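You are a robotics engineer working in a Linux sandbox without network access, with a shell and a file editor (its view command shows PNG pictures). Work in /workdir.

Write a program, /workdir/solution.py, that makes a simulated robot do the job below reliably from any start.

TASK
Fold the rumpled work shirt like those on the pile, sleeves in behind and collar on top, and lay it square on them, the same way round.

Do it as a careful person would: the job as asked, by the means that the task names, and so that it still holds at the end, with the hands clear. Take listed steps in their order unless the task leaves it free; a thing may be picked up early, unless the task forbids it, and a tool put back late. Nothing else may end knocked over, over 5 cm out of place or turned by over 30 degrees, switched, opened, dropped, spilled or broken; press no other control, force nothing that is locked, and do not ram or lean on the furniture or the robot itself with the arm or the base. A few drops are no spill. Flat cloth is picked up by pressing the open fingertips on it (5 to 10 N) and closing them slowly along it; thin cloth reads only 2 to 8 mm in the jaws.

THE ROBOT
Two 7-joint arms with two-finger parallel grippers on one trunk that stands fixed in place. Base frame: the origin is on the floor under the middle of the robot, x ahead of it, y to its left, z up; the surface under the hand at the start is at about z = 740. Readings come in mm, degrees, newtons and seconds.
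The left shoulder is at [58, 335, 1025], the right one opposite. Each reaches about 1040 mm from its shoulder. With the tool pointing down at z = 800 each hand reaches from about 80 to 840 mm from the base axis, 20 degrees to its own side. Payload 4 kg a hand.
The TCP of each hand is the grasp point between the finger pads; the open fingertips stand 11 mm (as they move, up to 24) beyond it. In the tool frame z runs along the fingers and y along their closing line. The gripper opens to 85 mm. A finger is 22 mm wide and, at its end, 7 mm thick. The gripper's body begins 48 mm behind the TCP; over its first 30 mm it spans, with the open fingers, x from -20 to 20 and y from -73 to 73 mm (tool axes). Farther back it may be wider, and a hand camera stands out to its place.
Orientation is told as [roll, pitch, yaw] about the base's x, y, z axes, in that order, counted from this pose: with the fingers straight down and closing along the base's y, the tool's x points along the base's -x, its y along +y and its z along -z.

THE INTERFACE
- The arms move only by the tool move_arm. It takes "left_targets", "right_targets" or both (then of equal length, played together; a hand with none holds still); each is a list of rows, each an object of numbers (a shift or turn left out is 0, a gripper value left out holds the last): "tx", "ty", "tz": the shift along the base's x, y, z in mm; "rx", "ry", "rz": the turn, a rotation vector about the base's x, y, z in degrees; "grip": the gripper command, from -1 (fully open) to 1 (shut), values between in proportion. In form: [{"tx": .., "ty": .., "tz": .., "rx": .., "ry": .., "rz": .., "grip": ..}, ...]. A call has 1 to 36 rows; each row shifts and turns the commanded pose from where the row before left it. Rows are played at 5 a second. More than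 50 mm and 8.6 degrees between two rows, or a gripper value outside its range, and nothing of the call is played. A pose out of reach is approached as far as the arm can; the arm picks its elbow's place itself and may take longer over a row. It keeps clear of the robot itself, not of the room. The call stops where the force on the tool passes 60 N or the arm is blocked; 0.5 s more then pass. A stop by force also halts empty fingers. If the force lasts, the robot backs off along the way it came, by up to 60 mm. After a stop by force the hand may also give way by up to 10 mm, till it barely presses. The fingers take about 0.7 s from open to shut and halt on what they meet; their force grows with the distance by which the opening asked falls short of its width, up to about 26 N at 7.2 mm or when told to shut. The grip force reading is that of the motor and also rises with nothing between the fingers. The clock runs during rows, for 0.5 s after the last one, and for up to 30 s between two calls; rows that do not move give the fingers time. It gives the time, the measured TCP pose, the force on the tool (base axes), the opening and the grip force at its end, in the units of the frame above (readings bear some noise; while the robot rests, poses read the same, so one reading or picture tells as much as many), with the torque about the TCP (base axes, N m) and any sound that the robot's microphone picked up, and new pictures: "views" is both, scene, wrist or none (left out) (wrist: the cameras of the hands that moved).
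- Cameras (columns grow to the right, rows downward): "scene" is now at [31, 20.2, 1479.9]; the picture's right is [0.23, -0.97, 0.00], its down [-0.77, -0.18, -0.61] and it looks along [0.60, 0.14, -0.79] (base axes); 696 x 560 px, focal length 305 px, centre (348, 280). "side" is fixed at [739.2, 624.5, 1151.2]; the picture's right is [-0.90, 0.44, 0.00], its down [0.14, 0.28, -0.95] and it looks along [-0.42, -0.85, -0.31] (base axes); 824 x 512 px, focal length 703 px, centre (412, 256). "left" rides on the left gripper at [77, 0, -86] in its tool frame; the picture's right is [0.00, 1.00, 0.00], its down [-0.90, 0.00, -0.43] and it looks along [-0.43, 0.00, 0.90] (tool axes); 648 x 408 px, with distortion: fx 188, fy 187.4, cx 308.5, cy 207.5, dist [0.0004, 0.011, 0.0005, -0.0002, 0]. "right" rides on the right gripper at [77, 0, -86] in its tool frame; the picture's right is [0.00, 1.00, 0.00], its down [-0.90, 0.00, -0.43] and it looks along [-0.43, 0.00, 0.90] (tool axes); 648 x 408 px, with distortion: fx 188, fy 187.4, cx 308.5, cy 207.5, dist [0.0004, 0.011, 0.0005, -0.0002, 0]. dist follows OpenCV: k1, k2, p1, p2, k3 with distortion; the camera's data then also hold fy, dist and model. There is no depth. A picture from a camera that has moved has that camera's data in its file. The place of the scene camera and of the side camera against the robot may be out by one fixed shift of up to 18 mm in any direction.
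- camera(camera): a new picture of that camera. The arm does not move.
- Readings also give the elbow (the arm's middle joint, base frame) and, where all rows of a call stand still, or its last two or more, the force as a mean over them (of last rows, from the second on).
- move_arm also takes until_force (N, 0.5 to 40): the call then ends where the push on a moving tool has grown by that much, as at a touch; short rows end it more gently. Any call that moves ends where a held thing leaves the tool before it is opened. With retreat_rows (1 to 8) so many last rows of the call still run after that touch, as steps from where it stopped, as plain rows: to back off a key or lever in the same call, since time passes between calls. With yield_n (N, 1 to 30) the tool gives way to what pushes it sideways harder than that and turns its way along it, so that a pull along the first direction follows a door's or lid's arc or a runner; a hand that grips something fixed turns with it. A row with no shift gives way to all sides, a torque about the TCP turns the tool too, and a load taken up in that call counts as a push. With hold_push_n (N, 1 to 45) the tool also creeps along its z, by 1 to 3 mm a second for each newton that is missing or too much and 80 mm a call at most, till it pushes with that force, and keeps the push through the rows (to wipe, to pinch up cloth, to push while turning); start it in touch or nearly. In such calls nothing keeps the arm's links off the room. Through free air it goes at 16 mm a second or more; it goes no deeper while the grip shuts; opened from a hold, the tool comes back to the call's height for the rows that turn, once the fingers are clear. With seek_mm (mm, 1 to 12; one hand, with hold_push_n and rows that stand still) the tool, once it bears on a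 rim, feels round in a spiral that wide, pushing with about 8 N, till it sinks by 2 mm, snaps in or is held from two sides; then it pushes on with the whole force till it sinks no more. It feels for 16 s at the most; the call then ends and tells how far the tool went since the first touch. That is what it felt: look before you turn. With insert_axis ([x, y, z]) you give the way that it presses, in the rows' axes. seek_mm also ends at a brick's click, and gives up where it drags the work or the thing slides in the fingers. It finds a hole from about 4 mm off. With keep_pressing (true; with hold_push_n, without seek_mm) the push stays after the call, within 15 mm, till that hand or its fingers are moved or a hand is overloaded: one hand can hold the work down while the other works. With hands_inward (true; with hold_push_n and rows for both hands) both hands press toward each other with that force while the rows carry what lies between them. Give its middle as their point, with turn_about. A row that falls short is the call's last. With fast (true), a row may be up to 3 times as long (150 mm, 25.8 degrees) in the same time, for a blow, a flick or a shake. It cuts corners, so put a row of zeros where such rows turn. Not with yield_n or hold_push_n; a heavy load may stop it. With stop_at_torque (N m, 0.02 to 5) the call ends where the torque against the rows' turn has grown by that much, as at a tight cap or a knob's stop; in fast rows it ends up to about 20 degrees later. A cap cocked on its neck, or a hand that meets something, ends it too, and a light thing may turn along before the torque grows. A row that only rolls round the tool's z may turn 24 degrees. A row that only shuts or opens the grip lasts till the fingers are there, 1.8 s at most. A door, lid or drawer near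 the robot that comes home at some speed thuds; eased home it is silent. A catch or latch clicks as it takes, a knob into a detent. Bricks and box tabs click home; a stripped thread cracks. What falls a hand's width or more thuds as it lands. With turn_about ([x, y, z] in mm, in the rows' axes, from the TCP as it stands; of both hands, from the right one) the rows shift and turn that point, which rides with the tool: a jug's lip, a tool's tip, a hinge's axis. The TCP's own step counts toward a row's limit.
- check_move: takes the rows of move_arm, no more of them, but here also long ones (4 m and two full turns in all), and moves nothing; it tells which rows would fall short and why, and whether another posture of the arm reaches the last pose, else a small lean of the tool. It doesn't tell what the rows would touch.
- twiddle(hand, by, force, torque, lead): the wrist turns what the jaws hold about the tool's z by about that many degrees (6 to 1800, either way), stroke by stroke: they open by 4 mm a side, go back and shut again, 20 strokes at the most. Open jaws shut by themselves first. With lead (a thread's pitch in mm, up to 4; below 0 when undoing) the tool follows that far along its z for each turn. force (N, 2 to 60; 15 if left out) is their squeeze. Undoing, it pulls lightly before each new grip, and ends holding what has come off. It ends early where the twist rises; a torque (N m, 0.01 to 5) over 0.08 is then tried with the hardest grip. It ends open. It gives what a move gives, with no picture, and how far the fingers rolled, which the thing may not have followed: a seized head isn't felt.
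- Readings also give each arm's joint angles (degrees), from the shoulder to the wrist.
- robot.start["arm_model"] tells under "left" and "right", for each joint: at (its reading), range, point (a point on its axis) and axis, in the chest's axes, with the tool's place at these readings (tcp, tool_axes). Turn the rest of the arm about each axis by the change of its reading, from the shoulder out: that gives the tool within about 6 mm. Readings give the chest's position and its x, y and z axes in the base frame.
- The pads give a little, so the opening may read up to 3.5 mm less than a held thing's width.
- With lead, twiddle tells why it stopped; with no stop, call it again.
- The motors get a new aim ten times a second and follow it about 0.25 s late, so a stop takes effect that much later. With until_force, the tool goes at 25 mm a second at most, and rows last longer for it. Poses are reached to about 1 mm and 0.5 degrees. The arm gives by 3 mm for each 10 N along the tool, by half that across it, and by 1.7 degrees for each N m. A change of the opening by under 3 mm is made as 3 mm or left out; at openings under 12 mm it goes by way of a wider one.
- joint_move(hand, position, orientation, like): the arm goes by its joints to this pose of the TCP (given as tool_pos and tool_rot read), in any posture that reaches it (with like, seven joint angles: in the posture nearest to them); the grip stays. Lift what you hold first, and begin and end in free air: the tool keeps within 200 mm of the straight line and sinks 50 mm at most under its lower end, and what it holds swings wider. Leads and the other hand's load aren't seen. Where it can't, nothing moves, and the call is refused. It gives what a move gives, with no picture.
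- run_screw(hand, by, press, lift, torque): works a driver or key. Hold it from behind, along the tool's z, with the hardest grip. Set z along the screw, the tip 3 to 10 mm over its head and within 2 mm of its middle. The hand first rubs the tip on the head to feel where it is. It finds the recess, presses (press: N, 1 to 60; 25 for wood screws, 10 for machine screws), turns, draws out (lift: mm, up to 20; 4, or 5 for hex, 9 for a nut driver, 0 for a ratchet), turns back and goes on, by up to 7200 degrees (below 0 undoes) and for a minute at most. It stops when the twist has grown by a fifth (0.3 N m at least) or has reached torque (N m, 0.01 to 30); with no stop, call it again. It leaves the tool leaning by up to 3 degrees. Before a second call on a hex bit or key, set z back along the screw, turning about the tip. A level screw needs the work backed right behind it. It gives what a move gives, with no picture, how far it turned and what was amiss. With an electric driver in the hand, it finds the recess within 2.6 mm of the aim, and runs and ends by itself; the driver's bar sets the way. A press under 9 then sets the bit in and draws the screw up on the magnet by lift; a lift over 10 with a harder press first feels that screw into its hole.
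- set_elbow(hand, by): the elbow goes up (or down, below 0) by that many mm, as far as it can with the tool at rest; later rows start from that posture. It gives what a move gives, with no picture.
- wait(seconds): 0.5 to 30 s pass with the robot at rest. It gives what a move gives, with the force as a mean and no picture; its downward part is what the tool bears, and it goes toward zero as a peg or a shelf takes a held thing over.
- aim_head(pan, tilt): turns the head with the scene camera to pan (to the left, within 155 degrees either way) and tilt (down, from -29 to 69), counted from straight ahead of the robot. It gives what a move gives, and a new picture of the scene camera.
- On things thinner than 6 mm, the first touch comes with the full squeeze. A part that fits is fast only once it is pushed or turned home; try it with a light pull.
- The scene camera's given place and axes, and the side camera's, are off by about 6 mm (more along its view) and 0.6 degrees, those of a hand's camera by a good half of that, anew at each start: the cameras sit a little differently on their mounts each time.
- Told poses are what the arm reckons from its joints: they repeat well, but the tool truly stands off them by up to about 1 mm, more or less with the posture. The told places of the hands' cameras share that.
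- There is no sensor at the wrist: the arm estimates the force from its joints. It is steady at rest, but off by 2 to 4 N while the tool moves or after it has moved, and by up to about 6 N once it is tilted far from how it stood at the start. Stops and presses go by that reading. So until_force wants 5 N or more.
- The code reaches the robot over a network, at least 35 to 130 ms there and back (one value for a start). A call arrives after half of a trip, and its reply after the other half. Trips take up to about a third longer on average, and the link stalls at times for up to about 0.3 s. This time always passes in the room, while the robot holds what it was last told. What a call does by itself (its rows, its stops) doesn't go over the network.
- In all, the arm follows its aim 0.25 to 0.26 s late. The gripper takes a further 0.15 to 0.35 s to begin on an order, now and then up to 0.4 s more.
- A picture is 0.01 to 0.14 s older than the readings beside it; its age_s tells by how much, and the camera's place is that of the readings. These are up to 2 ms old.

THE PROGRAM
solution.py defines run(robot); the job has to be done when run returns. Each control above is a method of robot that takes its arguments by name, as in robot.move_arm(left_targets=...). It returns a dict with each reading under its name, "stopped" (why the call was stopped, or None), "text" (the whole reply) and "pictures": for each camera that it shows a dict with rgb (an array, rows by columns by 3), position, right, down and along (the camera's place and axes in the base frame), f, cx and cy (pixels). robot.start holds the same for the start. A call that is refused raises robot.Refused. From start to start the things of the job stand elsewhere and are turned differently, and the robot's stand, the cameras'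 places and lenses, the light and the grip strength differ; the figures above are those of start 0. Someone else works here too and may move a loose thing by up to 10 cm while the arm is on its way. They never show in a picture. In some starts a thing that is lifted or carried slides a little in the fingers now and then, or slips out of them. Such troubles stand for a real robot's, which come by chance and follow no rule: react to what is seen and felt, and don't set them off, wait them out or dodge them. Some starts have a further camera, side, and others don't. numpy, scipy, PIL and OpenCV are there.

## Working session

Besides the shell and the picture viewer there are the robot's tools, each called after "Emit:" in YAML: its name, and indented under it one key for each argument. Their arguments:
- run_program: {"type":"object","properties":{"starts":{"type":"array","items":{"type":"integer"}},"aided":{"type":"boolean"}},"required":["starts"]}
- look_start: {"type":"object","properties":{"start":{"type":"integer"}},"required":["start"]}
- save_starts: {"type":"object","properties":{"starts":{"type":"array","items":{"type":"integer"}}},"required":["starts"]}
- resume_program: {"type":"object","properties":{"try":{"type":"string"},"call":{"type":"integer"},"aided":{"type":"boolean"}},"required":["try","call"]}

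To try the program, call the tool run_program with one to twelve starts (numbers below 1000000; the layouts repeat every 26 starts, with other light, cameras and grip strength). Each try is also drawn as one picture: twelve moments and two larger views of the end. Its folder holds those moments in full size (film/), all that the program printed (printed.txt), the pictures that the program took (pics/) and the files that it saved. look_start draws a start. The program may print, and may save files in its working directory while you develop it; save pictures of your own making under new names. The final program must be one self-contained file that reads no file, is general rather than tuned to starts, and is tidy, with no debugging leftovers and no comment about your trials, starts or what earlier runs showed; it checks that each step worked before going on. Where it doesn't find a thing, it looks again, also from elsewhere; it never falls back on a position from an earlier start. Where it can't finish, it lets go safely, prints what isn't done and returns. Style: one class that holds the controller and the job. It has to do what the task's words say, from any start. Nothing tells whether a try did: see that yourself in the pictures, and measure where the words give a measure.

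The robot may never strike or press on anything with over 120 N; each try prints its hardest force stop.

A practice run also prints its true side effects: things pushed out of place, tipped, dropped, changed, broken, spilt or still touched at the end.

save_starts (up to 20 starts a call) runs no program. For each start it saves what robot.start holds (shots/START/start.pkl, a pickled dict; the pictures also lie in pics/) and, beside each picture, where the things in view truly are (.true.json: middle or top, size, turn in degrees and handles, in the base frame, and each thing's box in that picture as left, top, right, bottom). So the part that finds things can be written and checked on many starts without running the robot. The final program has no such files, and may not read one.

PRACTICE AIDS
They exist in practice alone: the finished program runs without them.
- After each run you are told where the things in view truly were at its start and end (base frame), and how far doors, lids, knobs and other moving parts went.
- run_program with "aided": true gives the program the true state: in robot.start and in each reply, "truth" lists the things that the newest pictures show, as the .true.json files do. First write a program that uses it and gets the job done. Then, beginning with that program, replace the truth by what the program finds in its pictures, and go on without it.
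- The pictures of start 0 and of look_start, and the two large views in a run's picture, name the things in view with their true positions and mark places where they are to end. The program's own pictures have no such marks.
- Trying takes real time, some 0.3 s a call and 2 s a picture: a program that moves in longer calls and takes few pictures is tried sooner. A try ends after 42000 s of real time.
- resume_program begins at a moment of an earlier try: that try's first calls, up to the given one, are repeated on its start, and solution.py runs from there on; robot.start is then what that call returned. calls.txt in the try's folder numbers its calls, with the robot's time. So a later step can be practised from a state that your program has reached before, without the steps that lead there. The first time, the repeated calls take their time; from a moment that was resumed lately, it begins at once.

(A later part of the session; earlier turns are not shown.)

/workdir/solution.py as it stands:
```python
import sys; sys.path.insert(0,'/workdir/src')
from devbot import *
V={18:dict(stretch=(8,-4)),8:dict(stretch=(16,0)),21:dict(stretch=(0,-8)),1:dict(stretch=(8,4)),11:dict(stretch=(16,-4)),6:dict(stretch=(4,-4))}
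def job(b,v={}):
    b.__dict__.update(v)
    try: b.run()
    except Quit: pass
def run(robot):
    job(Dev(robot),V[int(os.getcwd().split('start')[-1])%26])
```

View /workdir/view/z.png

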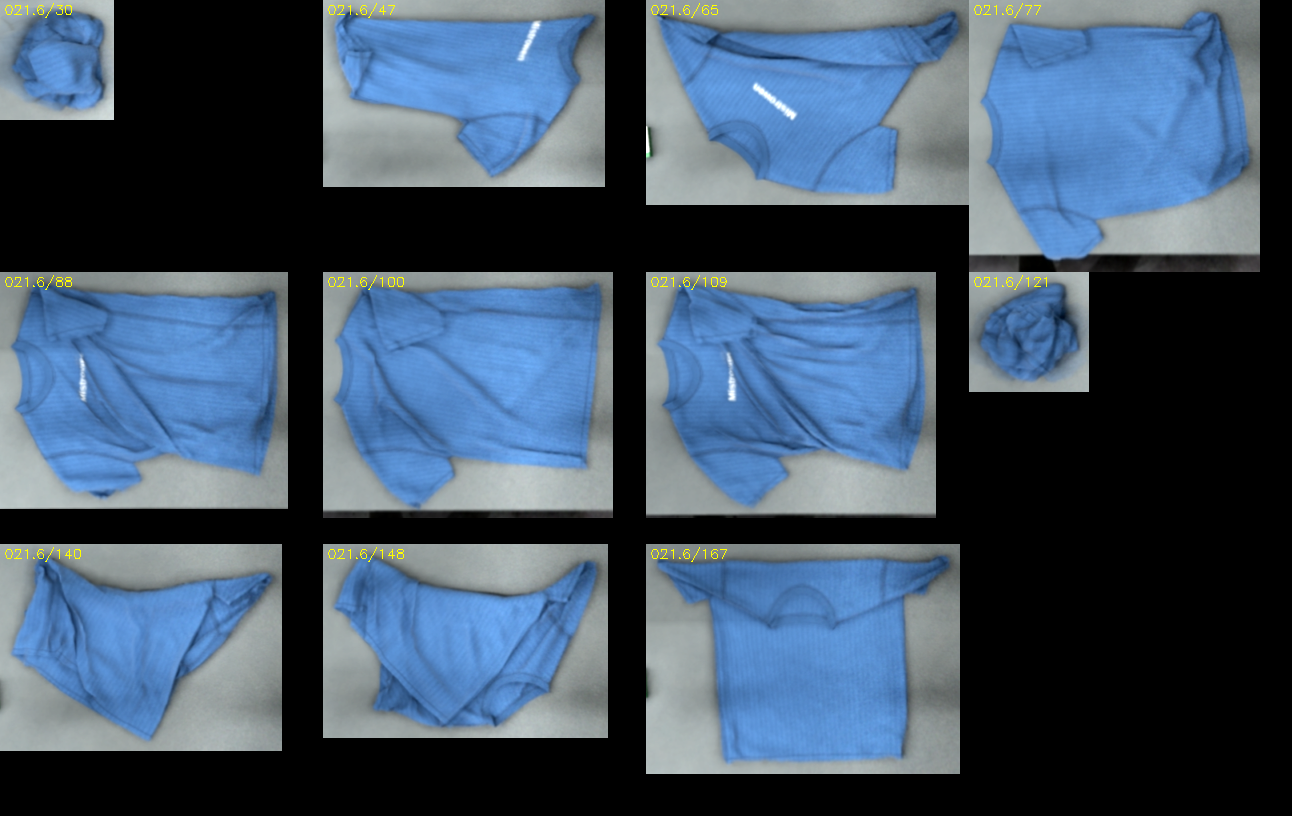

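```bash
cd /workdir; wc -l src/base.py src/devbot.py solution.py; sed -n 1,420p src/base.py
```

```text
 1151 src/base.py
   43 src/devbot.py
    9 solution.py
 1203 total
"""Spread out a rumpled T-shirt, fold it like those on the pile and lay it on them."""
import re

import cv2
import numpy as np
from scipy.optimize import minimize
from scipy.spatial.transform import Rotation

HANDS = ("left", "right")
SHOULDER = {"left": np.array([58.0, 335.0, 1025.0]), "right": np.array([58.0, -335.0, 1025.0])}
UPPER_ARM, FOREARM, WRIST_TO_TIPS, TCP_TO_TIPS, CAMERA_OUT = 421.0, 314.0, 332.0, 22.0, 77.0
TABLE, TABLE_DEPTH, PILE_TOP = 740.0, 720.0, 779.0
UP = np.array([0.0, 0.0, 1.0])
LEANS = np.radians(np.arange(-40, 121))

# Top view of the table: rows run toward the robot, columns to its right.
CELL, X_MAX, Y_MAX = 2.0, 1140.0, 1100.0
MAP_X, MAP_Y = np.meshgrid(np.arange(X_MAX, 100, -CELL), np.arange(Y_MAX, -Y_MAX, -CELL), indexing="ij")

# Half outlines in mm (across, toward the collar): the shirt from its hem, a folded one from its middle.
SHIRT = np.array([(0, 0), (240, 0), (240, 400), (292, 395), (365, 525), (207, 600), (88, 645), (75, 660),
                  (40, 644), (0, 640)], float)
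FOLDED = np.array([(0, -179), (115, -176), (134, -165), (138, 140), (88, 165), (75, 180), (40, 166), (0, 163)], float)
FOLD, FOLDED_LENGTH = 140.0, 364.0  # half the width of a folded shirt, and its length
GROWTH = 19.0  # a folded shirt gets this much longer by being hung from its fold
TOLERANCE = 25.0
SHOULDER_HOLD = np.array([262.0, 574.0])  # where the sleeve's upper edge is in line with the side seam
HEAP_PINCH = {"width": 56.0, "scoop": 8.0, "descent": (170, 80, 50, 25, 10)}
RIGHT, LEFT, NEAR = 1e5 * np.array([(-0.2, -1.0), (-0.2, 1.0), (-1.0, 0.4)])  # points far off that way
ATTEMPTS, MOST_LAYS = 4, 18

BLUE = 0.33  # cloth is at least this much bluer than the table
ONE_LAYER, TWO_LAYERS, ALL_LAYERS = 1.1, 2.0, 5.0  # the least that the jaws read with so much cloth in them
NEAREST_HANG = 240.0  # hanging cloth stays this far ahead of the robot's middle


class Setback(Exception):
    """A step did not work out."""


class Slip(Setback):
    """A hand that should hold cloth is empty."""


def unit(v):
    return np.asarray(v, float) / (np.linalg.norm(v) + 1e-9)


def heading(v):
    return float(np.degrees(np.arctan2(v[1], v[0])))


def toward(degrees):
    return np.array([np.cos(np.radians(degrees)), np.sin(np.radians(degrees))])


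def wrap(degrees, period=360.0):
    return (degrees + period / 2) % period - period / 2


def above(xy, height):
    return np.array([xy[0], xy[1], TABLE + height])


def whole(half):
    """The closed outline that has this right half."""
    return np.vstack([half, half[-2::-1] * [-1, 1]])


def sample(line, step=10.0):
    """Evenly spaced points of a counter-clockwise line, and their outward normals."""
    points, normals = [], []
    for a, b in zip(line[:-1], line[1:]):
        count = max(1, int(round(np.linalg.norm(b - a) / step)))
        points += [a + (b - a) * (i + 0.5) / count for i in range(count)]
        normals += [unit([b[1] - a[1], a[0] - b[0]])] * count
    return np.array(points), np.array(normals)


def to_cell(xy):
    xy = np.asarray(xy, float)
    return np.stack([Y_MAX - xy[..., 1], X_MAX - xy[..., 0]], -1) / CELL


def to_xy(cell):
    cell = np.asarray(cell, float)
    return np.stack([X_MAX - cell[..., 1] * CELL, Y_MAX - cell[..., 0] * CELL], -1)


def region(polygon, grow=0.0):
    """The map cells inside a polygon, or within `grow` mm of it."""
    mask = np.zeros(MAP_X.shape, np.uint8)
    corners = [np.round(to_cell(polygon)).astype(np.int32)]
    cv2.fillPoly(mask, corners, 1)
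    if grow:
        cv2.polylines(mask, corners, True, 1, int(2 * grow / CELL))
    return mask > 0


def outlines(mask, least_area):
    """The outer outlines of a mask's patches in the base frame, largest first."""
    mask = cv2.morphologyEx(mask.astype(np.uint8), cv2.MORPH_OPEN, np.ones((3, 3), np.uint8))
    found = cv2.findContours(mask, cv2.RETR_EXTERNAL, cv2.CHAIN_APPROX_NONE)[0]
    found = sorted(found, key=cv2.contourArea, reverse=True)
    return [to_xy(c[:, 0]) for c in found if cv2.contourArea(c) * CELL ** 2 >= least_area]


def centre(outline):
    moments = cv2.moments(np.float32(outline))
    return np.array([moments["m10"], moments["m01"]]) / moments["m00"]


def depth_map(outline):
    """For each map cell, how far it lies inside the outline (negative outside)."""
    inside = region(outline).astype(np.uint8)
    return CELL * (cv2.distanceTransform(inside, cv2.DIST_L2, 5) - cv2.distanceTransform(1 - inside, cv2.DIST_L2, 5))


def lookup(image, xy):
    cells = to_cell(xy).astype(np.float32).reshape(-1, np.shape(xy)[-2], 2)
    values = cv2.remap(image, cells, None, cv2.INTER_LINEAR, borderMode=cv2.BORDER_REPLICATE)
    return values.reshape(np.shape(xy)[:-1])


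def place(pose, points):
    """Pattern points on the table; a pose is (x, y, heading of the collar)."""
    along = toward(pose[2])
    return np.asarray(pose[:2]) + np.asarray(points, float) @ np.array([[along[1], -along[0]], along])


def unplace(pose, points):
    along = toward(pose[2])
    return (np.asarray(points, float) - pose[:2]) @ np.array([[along[1], -along[0]], along]).T


def misfit(depth, inner, outer, cap):
    """How badly points 6 mm inside and outside a pattern's edge agree with a depth map."""
    error = (np.abs(lookup(depth, inner) - 6) + np.abs(lookup(depth, outer) + 6)) / 2
    return np.minimum(error, cap).mean(-1)


def refine(depth, edge, pose, cap=15.0):
    """The pose near the given one at which a pattern's edge fits best, and its misfit."""
    inner, outer = edge[0] - 6 * edge[1], edge[0] + 6 * edge[1]
    middle = edge[0].mean(0)
    start = np.append(place(pose, middle), pose[2])
    best = minimize(lambda p: misfit(depth, place(p, inner - middle), place(p, outer - middle), cap), start,
                    method="Nelder-Mead", options={"initial_simplex": start + np.vstack([np.zeros(3), np.diag([8, 8, 3])]),
                                                   "xatol": 0.2, "fatol": 0.01})
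    return np.append(place(best.x, -middle), best.x[2]), float(best.fun)


def search(depth, outline, edge, anchor, headings):
    """The best pose of a pattern's edge with its anchor point somewhere on the outline."""
    spots = outline[::5, None]
    tried = []
    for angle in headings:
        inner, outer = (place((0, 0, angle), edge[0] + side * edge[1] - anchor) for side in (-6, 6))
        cost = misfit(depth, spots + inner, spots + outer, 80.0)
        tried.append((cost.min(), angle, spots[cost.argmin(), 0] - place((0, 0, angle), anchor)))
    tried.sort(key=lambda entry: entry[0])
    return min((refine(depth, edge, (*origin, angle), 80.0) for _, angle, origin in tried[:4]), key=lambda fit: fit[1])


def project(picture, points):
    """Pixel places of base-frame points, and whether each lies well in front of the camera."""
    rays = (points - picture["position"]).astype(np.float32)
    ahead = rays @ np.float32(picture["along"])
    seen = ahead > 0.45 * np.linalg.norm(rays, axis=-1)
    ahead = np.maximum(ahead, 1.0)
    x, y = rays @ np.float32(picture["right"]) / ahead, rays @ np.float32(picture["down"]) / ahead
    x, y = np.clip(x, -3, 3), np.clip(y, -3, 3)
    k1, k2, p1, p2, k3 = picture.get("dist", np.zeros(5))
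    r2 = x * x + y * y
    radial = 1 + r2 * (k1 + r2 * (k2 + r2 * k3))
    u = picture["cx"] + picture["f"] * (x * radial + 2 * p1 * x * y + p2 * (r2 + 2 * x * x))
    v = picture["cy"] + picture.get("fy", picture["f"]) * (y * radial + p1 * (r2 + 2 * y * y) + 2 * p2 * x * y)
    return u.astype(np.float32), v.astype(np.float32), seen


def table_tint(tints):
    """The typical value among those near to grey, which is the table in this camera's colour cast."""
    tint = 0.05
    for reach in (0.3, 0.2):
        near = tints[np.abs(tints - tint) < reach]
        tint = np.median(near) if len(near) else tint
    return tint


def top_view(pictures, height):
    """Hand-camera pictures merged on a level plane: colours, and how much bluer than the table they are."""
    points = np.dstack([MAP_X, MAP_Y, np.full_like(MAP_X, height)])
    total = np.zeros(MAP_X.shape + (4,), np.float32)
    weights = np.full(MAP_X.shape, 1e-12, np.float32)
    for picture in pictures:
        u, v, seen = project(picture, points)
        clear_rows = picture["cy"] + 0.13 * picture["f"]  # the gripper fills the rows below
        margin = np.minimum(np.minimum(u, picture["rgb"].shape[1] - 1 - u), np.minimum(v, clear_rows - v))
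        nearness = 2e5 / ((points - picture["position"]) ** 2).sum(-1)
        weight = (np.clip(margin / 15, 0, 1) * seen * nearness ** 4).astype(np.float32)
        smooth = cv2.GaussianBlur(picture["rgb"].astype(np.float32), (0, 0), 0.7)
        colours = cv2.remap(smooth, u, v, cv2.INTER_LINEAR)
        blue = np.log((colours[..., 2] + 6) / (colours[..., 0] + 6))
        blue -= table_tint(blue[(weight > 0.004) & (MAP_X > 380) & (MAP_X < 900)])
        total += weight[..., None] * np.dstack([colours, blue])
        weights += weight
    total /= weights[..., None]
    return total[..., :3], total[..., 3]


def least_lean(hand, tip, outward, duck=0.0):
    """The least lean of the fingers toward `outward` (degrees) with which the arm reaches `tip`, or None.

    With `duck` (up to 1) the hand leans more, which keeps its wrist from under the other arm.
    """
    wanted = duck * np.clip((np.linalg.norm((tip - SHOULDER[hand])[:2]) - 400) / 10, 0, 40)
    leans = LEANS[np.argsort(np.abs(LEANS - np.radians(wanted)), kind="stable")]
    fingers = np.column_stack([np.outer(np.sin(leans), outward), -np.cos(leans)])
    wrist = tip - WRIST_TO_TIPS * fingers - SHOULDER[hand]
    reach = np.linalg.norm(wrist, axis=1)
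    level = np.copysign(np.hypot(wrist[:, 0], wrist[:, 1]) + 1e-6, wrist[:, :2] @ (tip - SHOULDER[hand])[:2])
    bend = np.arccos(np.clip((reach ** 2 + FOREARM ** 2 - UPPER_ARM ** 2) / (2 * reach * FOREARM), -1, 1))
    rise = np.arctan2(wrist[:, 2], level) - bend
    forearm = np.column_stack([wrist[:, :2] * (np.cos(rise) / level)[:, None], np.sin(rise)])
    fits = (reach < 718) & (reach > 275) & ((forearm * fingers).sum(1) > -0.25) & (rise - leans > -1.24)
    return float(np.degrees(leans[fits.argmax()])) if fits.any() else None


def leaning(outward, degrees):
    return Rotation.from_rotvec(np.array([outward[1], -outward[0], 0.0]) * degrees, degrees=True)


def attitude(hand, tip, yaw, duck=0.0):
    """The hand's orientation at `tip`: turned by `yaw`, and as upright as its reach allows."""
    offset = tip - SHOULDER[hand]
    outward = unit(offset[:2])
    lean = least_lean(hand, tip, outward, duck)
    if lean is None:
        lean = np.degrees(np.arctan2(np.linalg.norm(offset[:2]), -offset[2]))
    return leaning(outward, lean) * Rotation.from_euler("z", yaw, degrees=True)


def reaching(hand, tip, orientation):
    """The orientation, leaned outward as far as it takes for the arm to reach `tip`."""
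    offset = tip - SHOULDER[hand]
    leaned = (leaning(unit(offset[:2]), lean) * orientation for lean in range(60))
    return next((turn for turn in leaned if np.linalg.norm(offset + WRIST_TO_TIPS * turn.apply(UP)) < 722), orientation)


def yaw_for(hand, xy, closing):
    """Of the two yaws that close the fingers along `closing`, the one with the camera on the outer side."""
    neutral = heading(np.asarray(xy[:2]) - SHOULDER[hand][:2]) + 180
    return neutral + wrap(closing - 90 - neutral, 180)


def opening(width):
    return float(np.clip(1 - width / 42.5, -1, 1))


def retraction(width):
    """How far the fingertips stand back from the fingertip point at this opening."""
    return 55.15 - np.sqrt(57.15 ** 2 - (width / 2 - 5.5) ** 2)


class View:
    """The shirt as seen from above."""

    def __init__(self, colours, blue, outline):
        self.colours, self.blue, self.outline = colours, blue, outline
        self.depth = depth_map(outline)

    def nearest(self, xy):
        return self.outline[np.linalg.norm(self.outline - xy, axis=1).argmin()]

    def farthest(self, direction):
        return self.outline[(self.outline @ direction).argmax()]

    def normal(self, xy):
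        """The way out of the cloth at a point of the outline."""
        ring = np.array([toward(angle) for angle in range(0, 360, 10)])
        return -unit((np.clip(lookup(self.depth, xy + 35 * ring), -4, 4)[:, None] * ring).sum(0))

    def rim(self, xy, give=35.0, inset=13.0):
        """Where and how to pinch the rim nearest to a point: (place, closing heading, its leeway)."""
        point = self.nearest(xy)
        normal = self.normal(point)
        return point - inset * normal, heading(normal), give

    def follow(self, before, pose, guess, up_to=np.inf):
        """The new pose of what lay at `pose` in an earlier view, by its outline left of `up_to` mm across."""
        points, normals = sample(unplace(pose, before.outline[::8]))
        unchanged = points[:, 0] < up_to
        return refine(self.depth, (points[unchanged], normals[unchanged]), guess)[0]

    def lettering(self):
        """The places of the white print on the chest."""
        inside = self.depth > 10
        if not inside.any():
            return np.zeros((0, 2))
        red = self.colours[..., 0]
        white = inside & (red > 1.55 * np.median(red[inside])) & (self.blue < 0.6 * np.median(self.blue[inside]))
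        return np.column_stack([MAP_X[white], MAP_Y[white]])

    def face_up(self, pose):
        return (np.linalg.norm(self.lettering() - place(pose, (0, 470)), axis=1) < 130).sum() > 40

    def side(self, sign):
        """Pose and misfit of the shirt's side seam, sleeve and shoulder: +1 right of the collar, -1 left of it."""
        points, normals = sample(np.vstack([(210, 0), SHIRT[1:]]))
        return search(self.depth, self.outline, (points * [sign, 1], normals * [sign, 1]),
                      np.array([240.0 * sign, 300.0]), range(0, 360, 6))

    def frame(self, guess, half_width):
        """Pose on the line from the hem's middle to the collar, hem corners, neck, and the collar's misfit."""
        points, normals = sample(whole(SHIRT), 6.0)
        top = (points[:, 1] > 500) & (np.abs(points[:, 0]) < min(half_width, 200))
        collar, cost = min((refine(self.depth, (points[top], normals[top]), np.append(place(guess, shift), guess[2]))
                            for shift in ((0, 0), (-25, 0), (25, 0), (0, -25))), key=lambda fit: fit[1])
        corners = {sign: self.farthest(place((0, 0, guess[2]), (sign, -1.3))) for sign in (1, -1)}
        hem, neck = (corners[1] + corners[-1]) / 2, place(collar, SHIRT[-1])
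        return np.append(hem, heading(neck - hem)), corners, np.append(neck, collar[2]), cost

    def hem_corner(self, pose, sign):
        expected = place(pose, (240 * sign, 0))
        near = self.outline[np.linalg.norm(self.outline - expected, axis=1) < 110]
        return near[(near @ place((0, 0, pose[2]), (0.7 * sign, -1))).argmax()] if len(near) else self.nearest(expected)

    def package(self, guess):
        """The pose of the folded shirt: in the middle of its fold, heading between its sides."""
        fold = self.ends(guess, 0)[0]
        middles = [place(guess, (self.edges(guess, fold + along).mean(), fold + along)) for along in range(40, 261, 20)]
        direction = np.polyfit(np.arange(len(middles)), middles, 1)[0]
        pose = np.append(np.mean(middles, axis=0), heading(direction))
        return np.append(place(pose, (0, np.mean([self.ends(pose, across)[0] for across in (-90, 0, 90)]))), pose[2])

    def length(self, pose):
        """From the fold of the folded shirt to the tips of its collar."""
        return max(self.ends(pose, across)[1] for across in range(-90, 91, 15))

    def edges(self, pose, along):
        """The outline's left and right end, across the shirt, at this distance from the hem."""
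        points = unplace(pose, self.outline)
        across = points[np.abs(points[:, 1] - along) < 6, 0]
        return np.array([across.min(), across.max()]) if len(across) else np.zeros(2)

    def ends(self, pose, across):
        """The outline's lower and upper end, along the shirt, at this distance from its middle line."""
        points = unplace(pose, self.outline)
        along = points[np.abs(points[:, 0] - across) < 6, 1]
        return np.array([along.min(), along.max()]) if len(along) else np.zeros(2)

    def creases(self, pose, half_width, start, end):
        """The share of a panel of the shirt that shows the dark lines of creases."""
        panel = region(place(pose, [(-half_width, start), (half_width, start), (half_width, end), (-half_width, end)]))
        shade = cv2.GaussianBlur(np.log(self.colours[..., 2] + 6), (0, 0), 1.5)
        dark = cv2.morphologyEx(shade, cv2.MORPH_BLACKHAT, np.ones((11, 11), np.uint8)) > 0.07
        return float(dark[panel & (self.depth > 12)].sum() / panel.sum())


class ShirtFolder:
    def __init__(self, robot):
        self.robot = robot
        self.state = dict(robot.start)
        self.yaw = {hand: 180.0 for hand in HANDS}
        self.duck = {hand: 0.0 for hand in HANDS}
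        self.holding = set()
        self.edge = 230.0
        self.middle, self.axis, self.room = 0.0, 550.0, 760.0
        self.pile = self.pile_home = None
        self.lays, self.on_pile, self.strict = 0, False, True
        self.stretch = (8, -4)
        self.bias = {hand: np.zeros(3) for hand in HANDS}

    # ---- moving ----

    def call(self, control, **arguments):
        reply = getattr(self.robot, control)(**arguments)
        self.state.update(reply)
        for hand, picture in (reply.get("pictures") or {}).items():
            if hand in HANDS:
                picture["position"] = picture["position"] - self.orientation(hand).apply(self.bias[hand])
        return reply

    def orientation(self, hand):
        return Rotation.from_euler("xyz", self.state[hand + "_tool_rot"], degrees=True)

    def tip(self, hand):
        return np.array(self.state[hand + "_tool_pos"]) - TCP_TO_TIPS * self.orientation(hand).apply(UP)

    def swivel(self, hand):
        """By how many degrees the elbow stands turned from its highest place; positive is away from the other arm."""
        wrist = self.tip(hand) + WRIST_TO_TIPS * self.orientation(hand).apply(UP) - SHOULDER[hand]
        elbow = self.state[hand + "_elbow"] - SHOULDER[hand]
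        sideways = unit(np.cross(UP, wrist))
        turn = np.degrees(np.arctan2(elbow @ sideways, elbow @ np.cross(unit(wrist), sideways)))
        return float(turn if hand == "left" else -turn)

    def play(self, poses, fast=False, views="none", resumed=0):
        """Take the hands through equally long lists of (fingertip point, orientation, grip or None)."""
        most_mm, most_degrees = (100.0, 20.0) if fast else (49.5, 8.5)
        steps, stages = {hand: [] for hand in poses}, []
        last = {hand: (np.array(self.state[hand + "_tool_pos"]), self.orientation(hand)) for hand in poses}
        for number, stage in enumerate(zip(*poses.values())):
            changes = {}
            for hand, (tip, orientation, grip) in zip(poses, stage):
                orientation = reaching(hand, tip, orientation)
                tcp = tip + TCP_TO_TIPS * orientation.apply(UP)
                changes[hand] = (tcp - last[hand][0], (orientation * last[hand][1].inv()).as_rotvec(degrees=True), grip)
                last[hand] = (tcp, orientation)
            count = 1 + int(max(max(np.linalg.norm(shift) / most_mm, np.linalg.norm(turn) / most_degrees)
                                for shift, turn, _ in changes.values()))
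            stages += [number] * count
            for hand, (shift, turn, grip) in changes.items():
                row = dict(zip(("tx", "ty", "tz", "rx", "ry", "rz"), (np.append(shift, turn) / count).tolist()))
                steps[hand] += [row if grip is None else dict(row, grip=grip)] * count
        for first in range(0, len(stages), 36):
            reply = self.call("move_arm", fast=fast, views=views if first + 36 >= len(stages) else "none",
                              **{hand + "_targets": rows[first:first + 36] for hand, rows in steps.items()})
            slip = re.search(r"row (\d+).*left the tool", reply["stopped"] or "")
            if slip and resumed < 3 and self.hold() >= ONE_LAYER:
```

```bash
cd /workdir; cat solution.py; cat src/devbot.py
```

```text
import sys; sys.path.insert(0,'/workdir/src')
from devbot import *
V={18:dict(stretch=(8,-4)),8:dict(stretch=(16,0)),21:dict(stretch=(0,-8)),1:dict(stretch=(8,4)),11:dict(stretch=(16,-4)),6:dict(stretch=(4,-4))}
def job(b,v={}):
    b.__dict__.update(v)
    try: b.run()
    except Quit: pass
def run(robot):
    job(Dev(robot),V[int(os.getcwd().split('start')[-1])%26])
import sys,os,time,pickle,traceback; sys.path.insert(0,'/workdir/src')
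import base
from base import *
def rnd(v):
    try: return np.round(np.array(v,float),3 if np.abs(np.array(v,float)).max()<1 else 1).tolist()
    except Exception: return v
class Quit(Exception): pass
class Dev(ShirtFolder):
    limit=7000
    def __init__(s,robot):
        super().__init__(robot); s.f=open('log.txt','a'); s.n=0; s.t0=time.time(); s.truth=robot.start.get('truth'); base.print=lambda *a:s.log('PRINT',*a)
    def log(s,*a): print(*a,file=s.f,flush=True)
    def note(s,what,**k): s.log('   >>',what,*[f'{a}={rnd(b)}' for a,b in k.items()])
    def call(s,control,**k):
        if time.time()-s.t0>s.limit: s.log('QUIT'); raise Quit()
        r=super().call(control,**k); s.n+=1; st=s.state
        who=[x.name for x in traceback.extract_stack()[::-1]]; who=[w for w in who if w not in('play','glide','carry','call')][:2]
        rows=len(k.get('left_targets') or k.get('right_targets') or [])
        lean=lambda h:int(np.degrees(np.arccos(min(1,s.orientation(h).apply(UP)[2]))))
        s.log(f"#{s.n} [{st['t']:.1f}|{time.time()-s.t0:.0f}] {'<'.join(who)}({rows})",*[f"{h[0].upper()}{s.tip(h).round().astype(int).tolist()} w{st[h+'_width']} t{lean(h)} F{int(np.linalg.norm(st[h+'_wrist_force']))} j3,7:{int(st[h+'_joint angles'][2])},{int(st[h+'_joint angles'][6])}" for h in HANDS],r.get('stopped') or '',*[l[:200] for l in r.get('text','').split('\n') if 'reach' in l or 'sound' in l or 'CLOSE' in l])
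        if r.get('truth') and r.get('pictures'): s.truth=r['truth']
        return r
    def dump(s,v):
        np.savez_compressed(f'view{s.n:03d}.npz',c=np.clip(v.colours,0,255).astype(np.uint8),b=v.blue.astype(np.float16),o=v.outline)
        pickle.dump({k:x for k,x in s.__dict__.items() if k in('edge','middle','axis','room','pile','yaw','pile_home','bias','lays')},open(f'state{s.n:03d}.pkl','wb'))
        for t in s.truth or []:
            if 'rumpled' in t['name']: s.log('     T',np.array(t['own_corners']).astype(int).tolist(),'neck',np.array(t['neck']).astype(int).tolist(),t['lies_open'],t['top_z'])
    def carry(s,ways,**k):
        k.setdefault('views','scene'); return super().carry(ways,**k)
    def survey(s,*a):
        v=super().survey(*a); s.dump(v); return v
    def view_pile(s,*a):
        v=super().view_pile(*a); s.note('pile',pose=s.pile,true=[t['centre']+[t['yaw']+90] for t in s.truth or [] if 'folded' in t['name']])
        if s.on_pile: s.dump(v); s.true()
        return v
    def prepare(b):
        super().prepare(); b.note('ws',edge=b.edge,middle=b.middle,axis=b.axis,room=b.room)
        b.call('aim_head',pan=heading([550,b.middle-100]),tilt=42)
    def true(b):
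        for t in b.truth or []:
            if 'rumpled' in t['name'] and any('folded' in q['name'] for q in b.truth):
                P=max([q for q in b.truth if 'folded' in q['name']],key=lambda q:q['centre'][2]); P=np.array(P['centre'][:2]+[P['yaw']+90])
                b.note('true',corners=unplace(P,np.array(t['corners'])[:,:2]),centre=unplace(P,t['centre'][:2]),neck=unplace(P,t['neck'][:2]),own=unplace(P,np.array(t['own_corners'])[:,:2]),top=t['top_z']-779)
```

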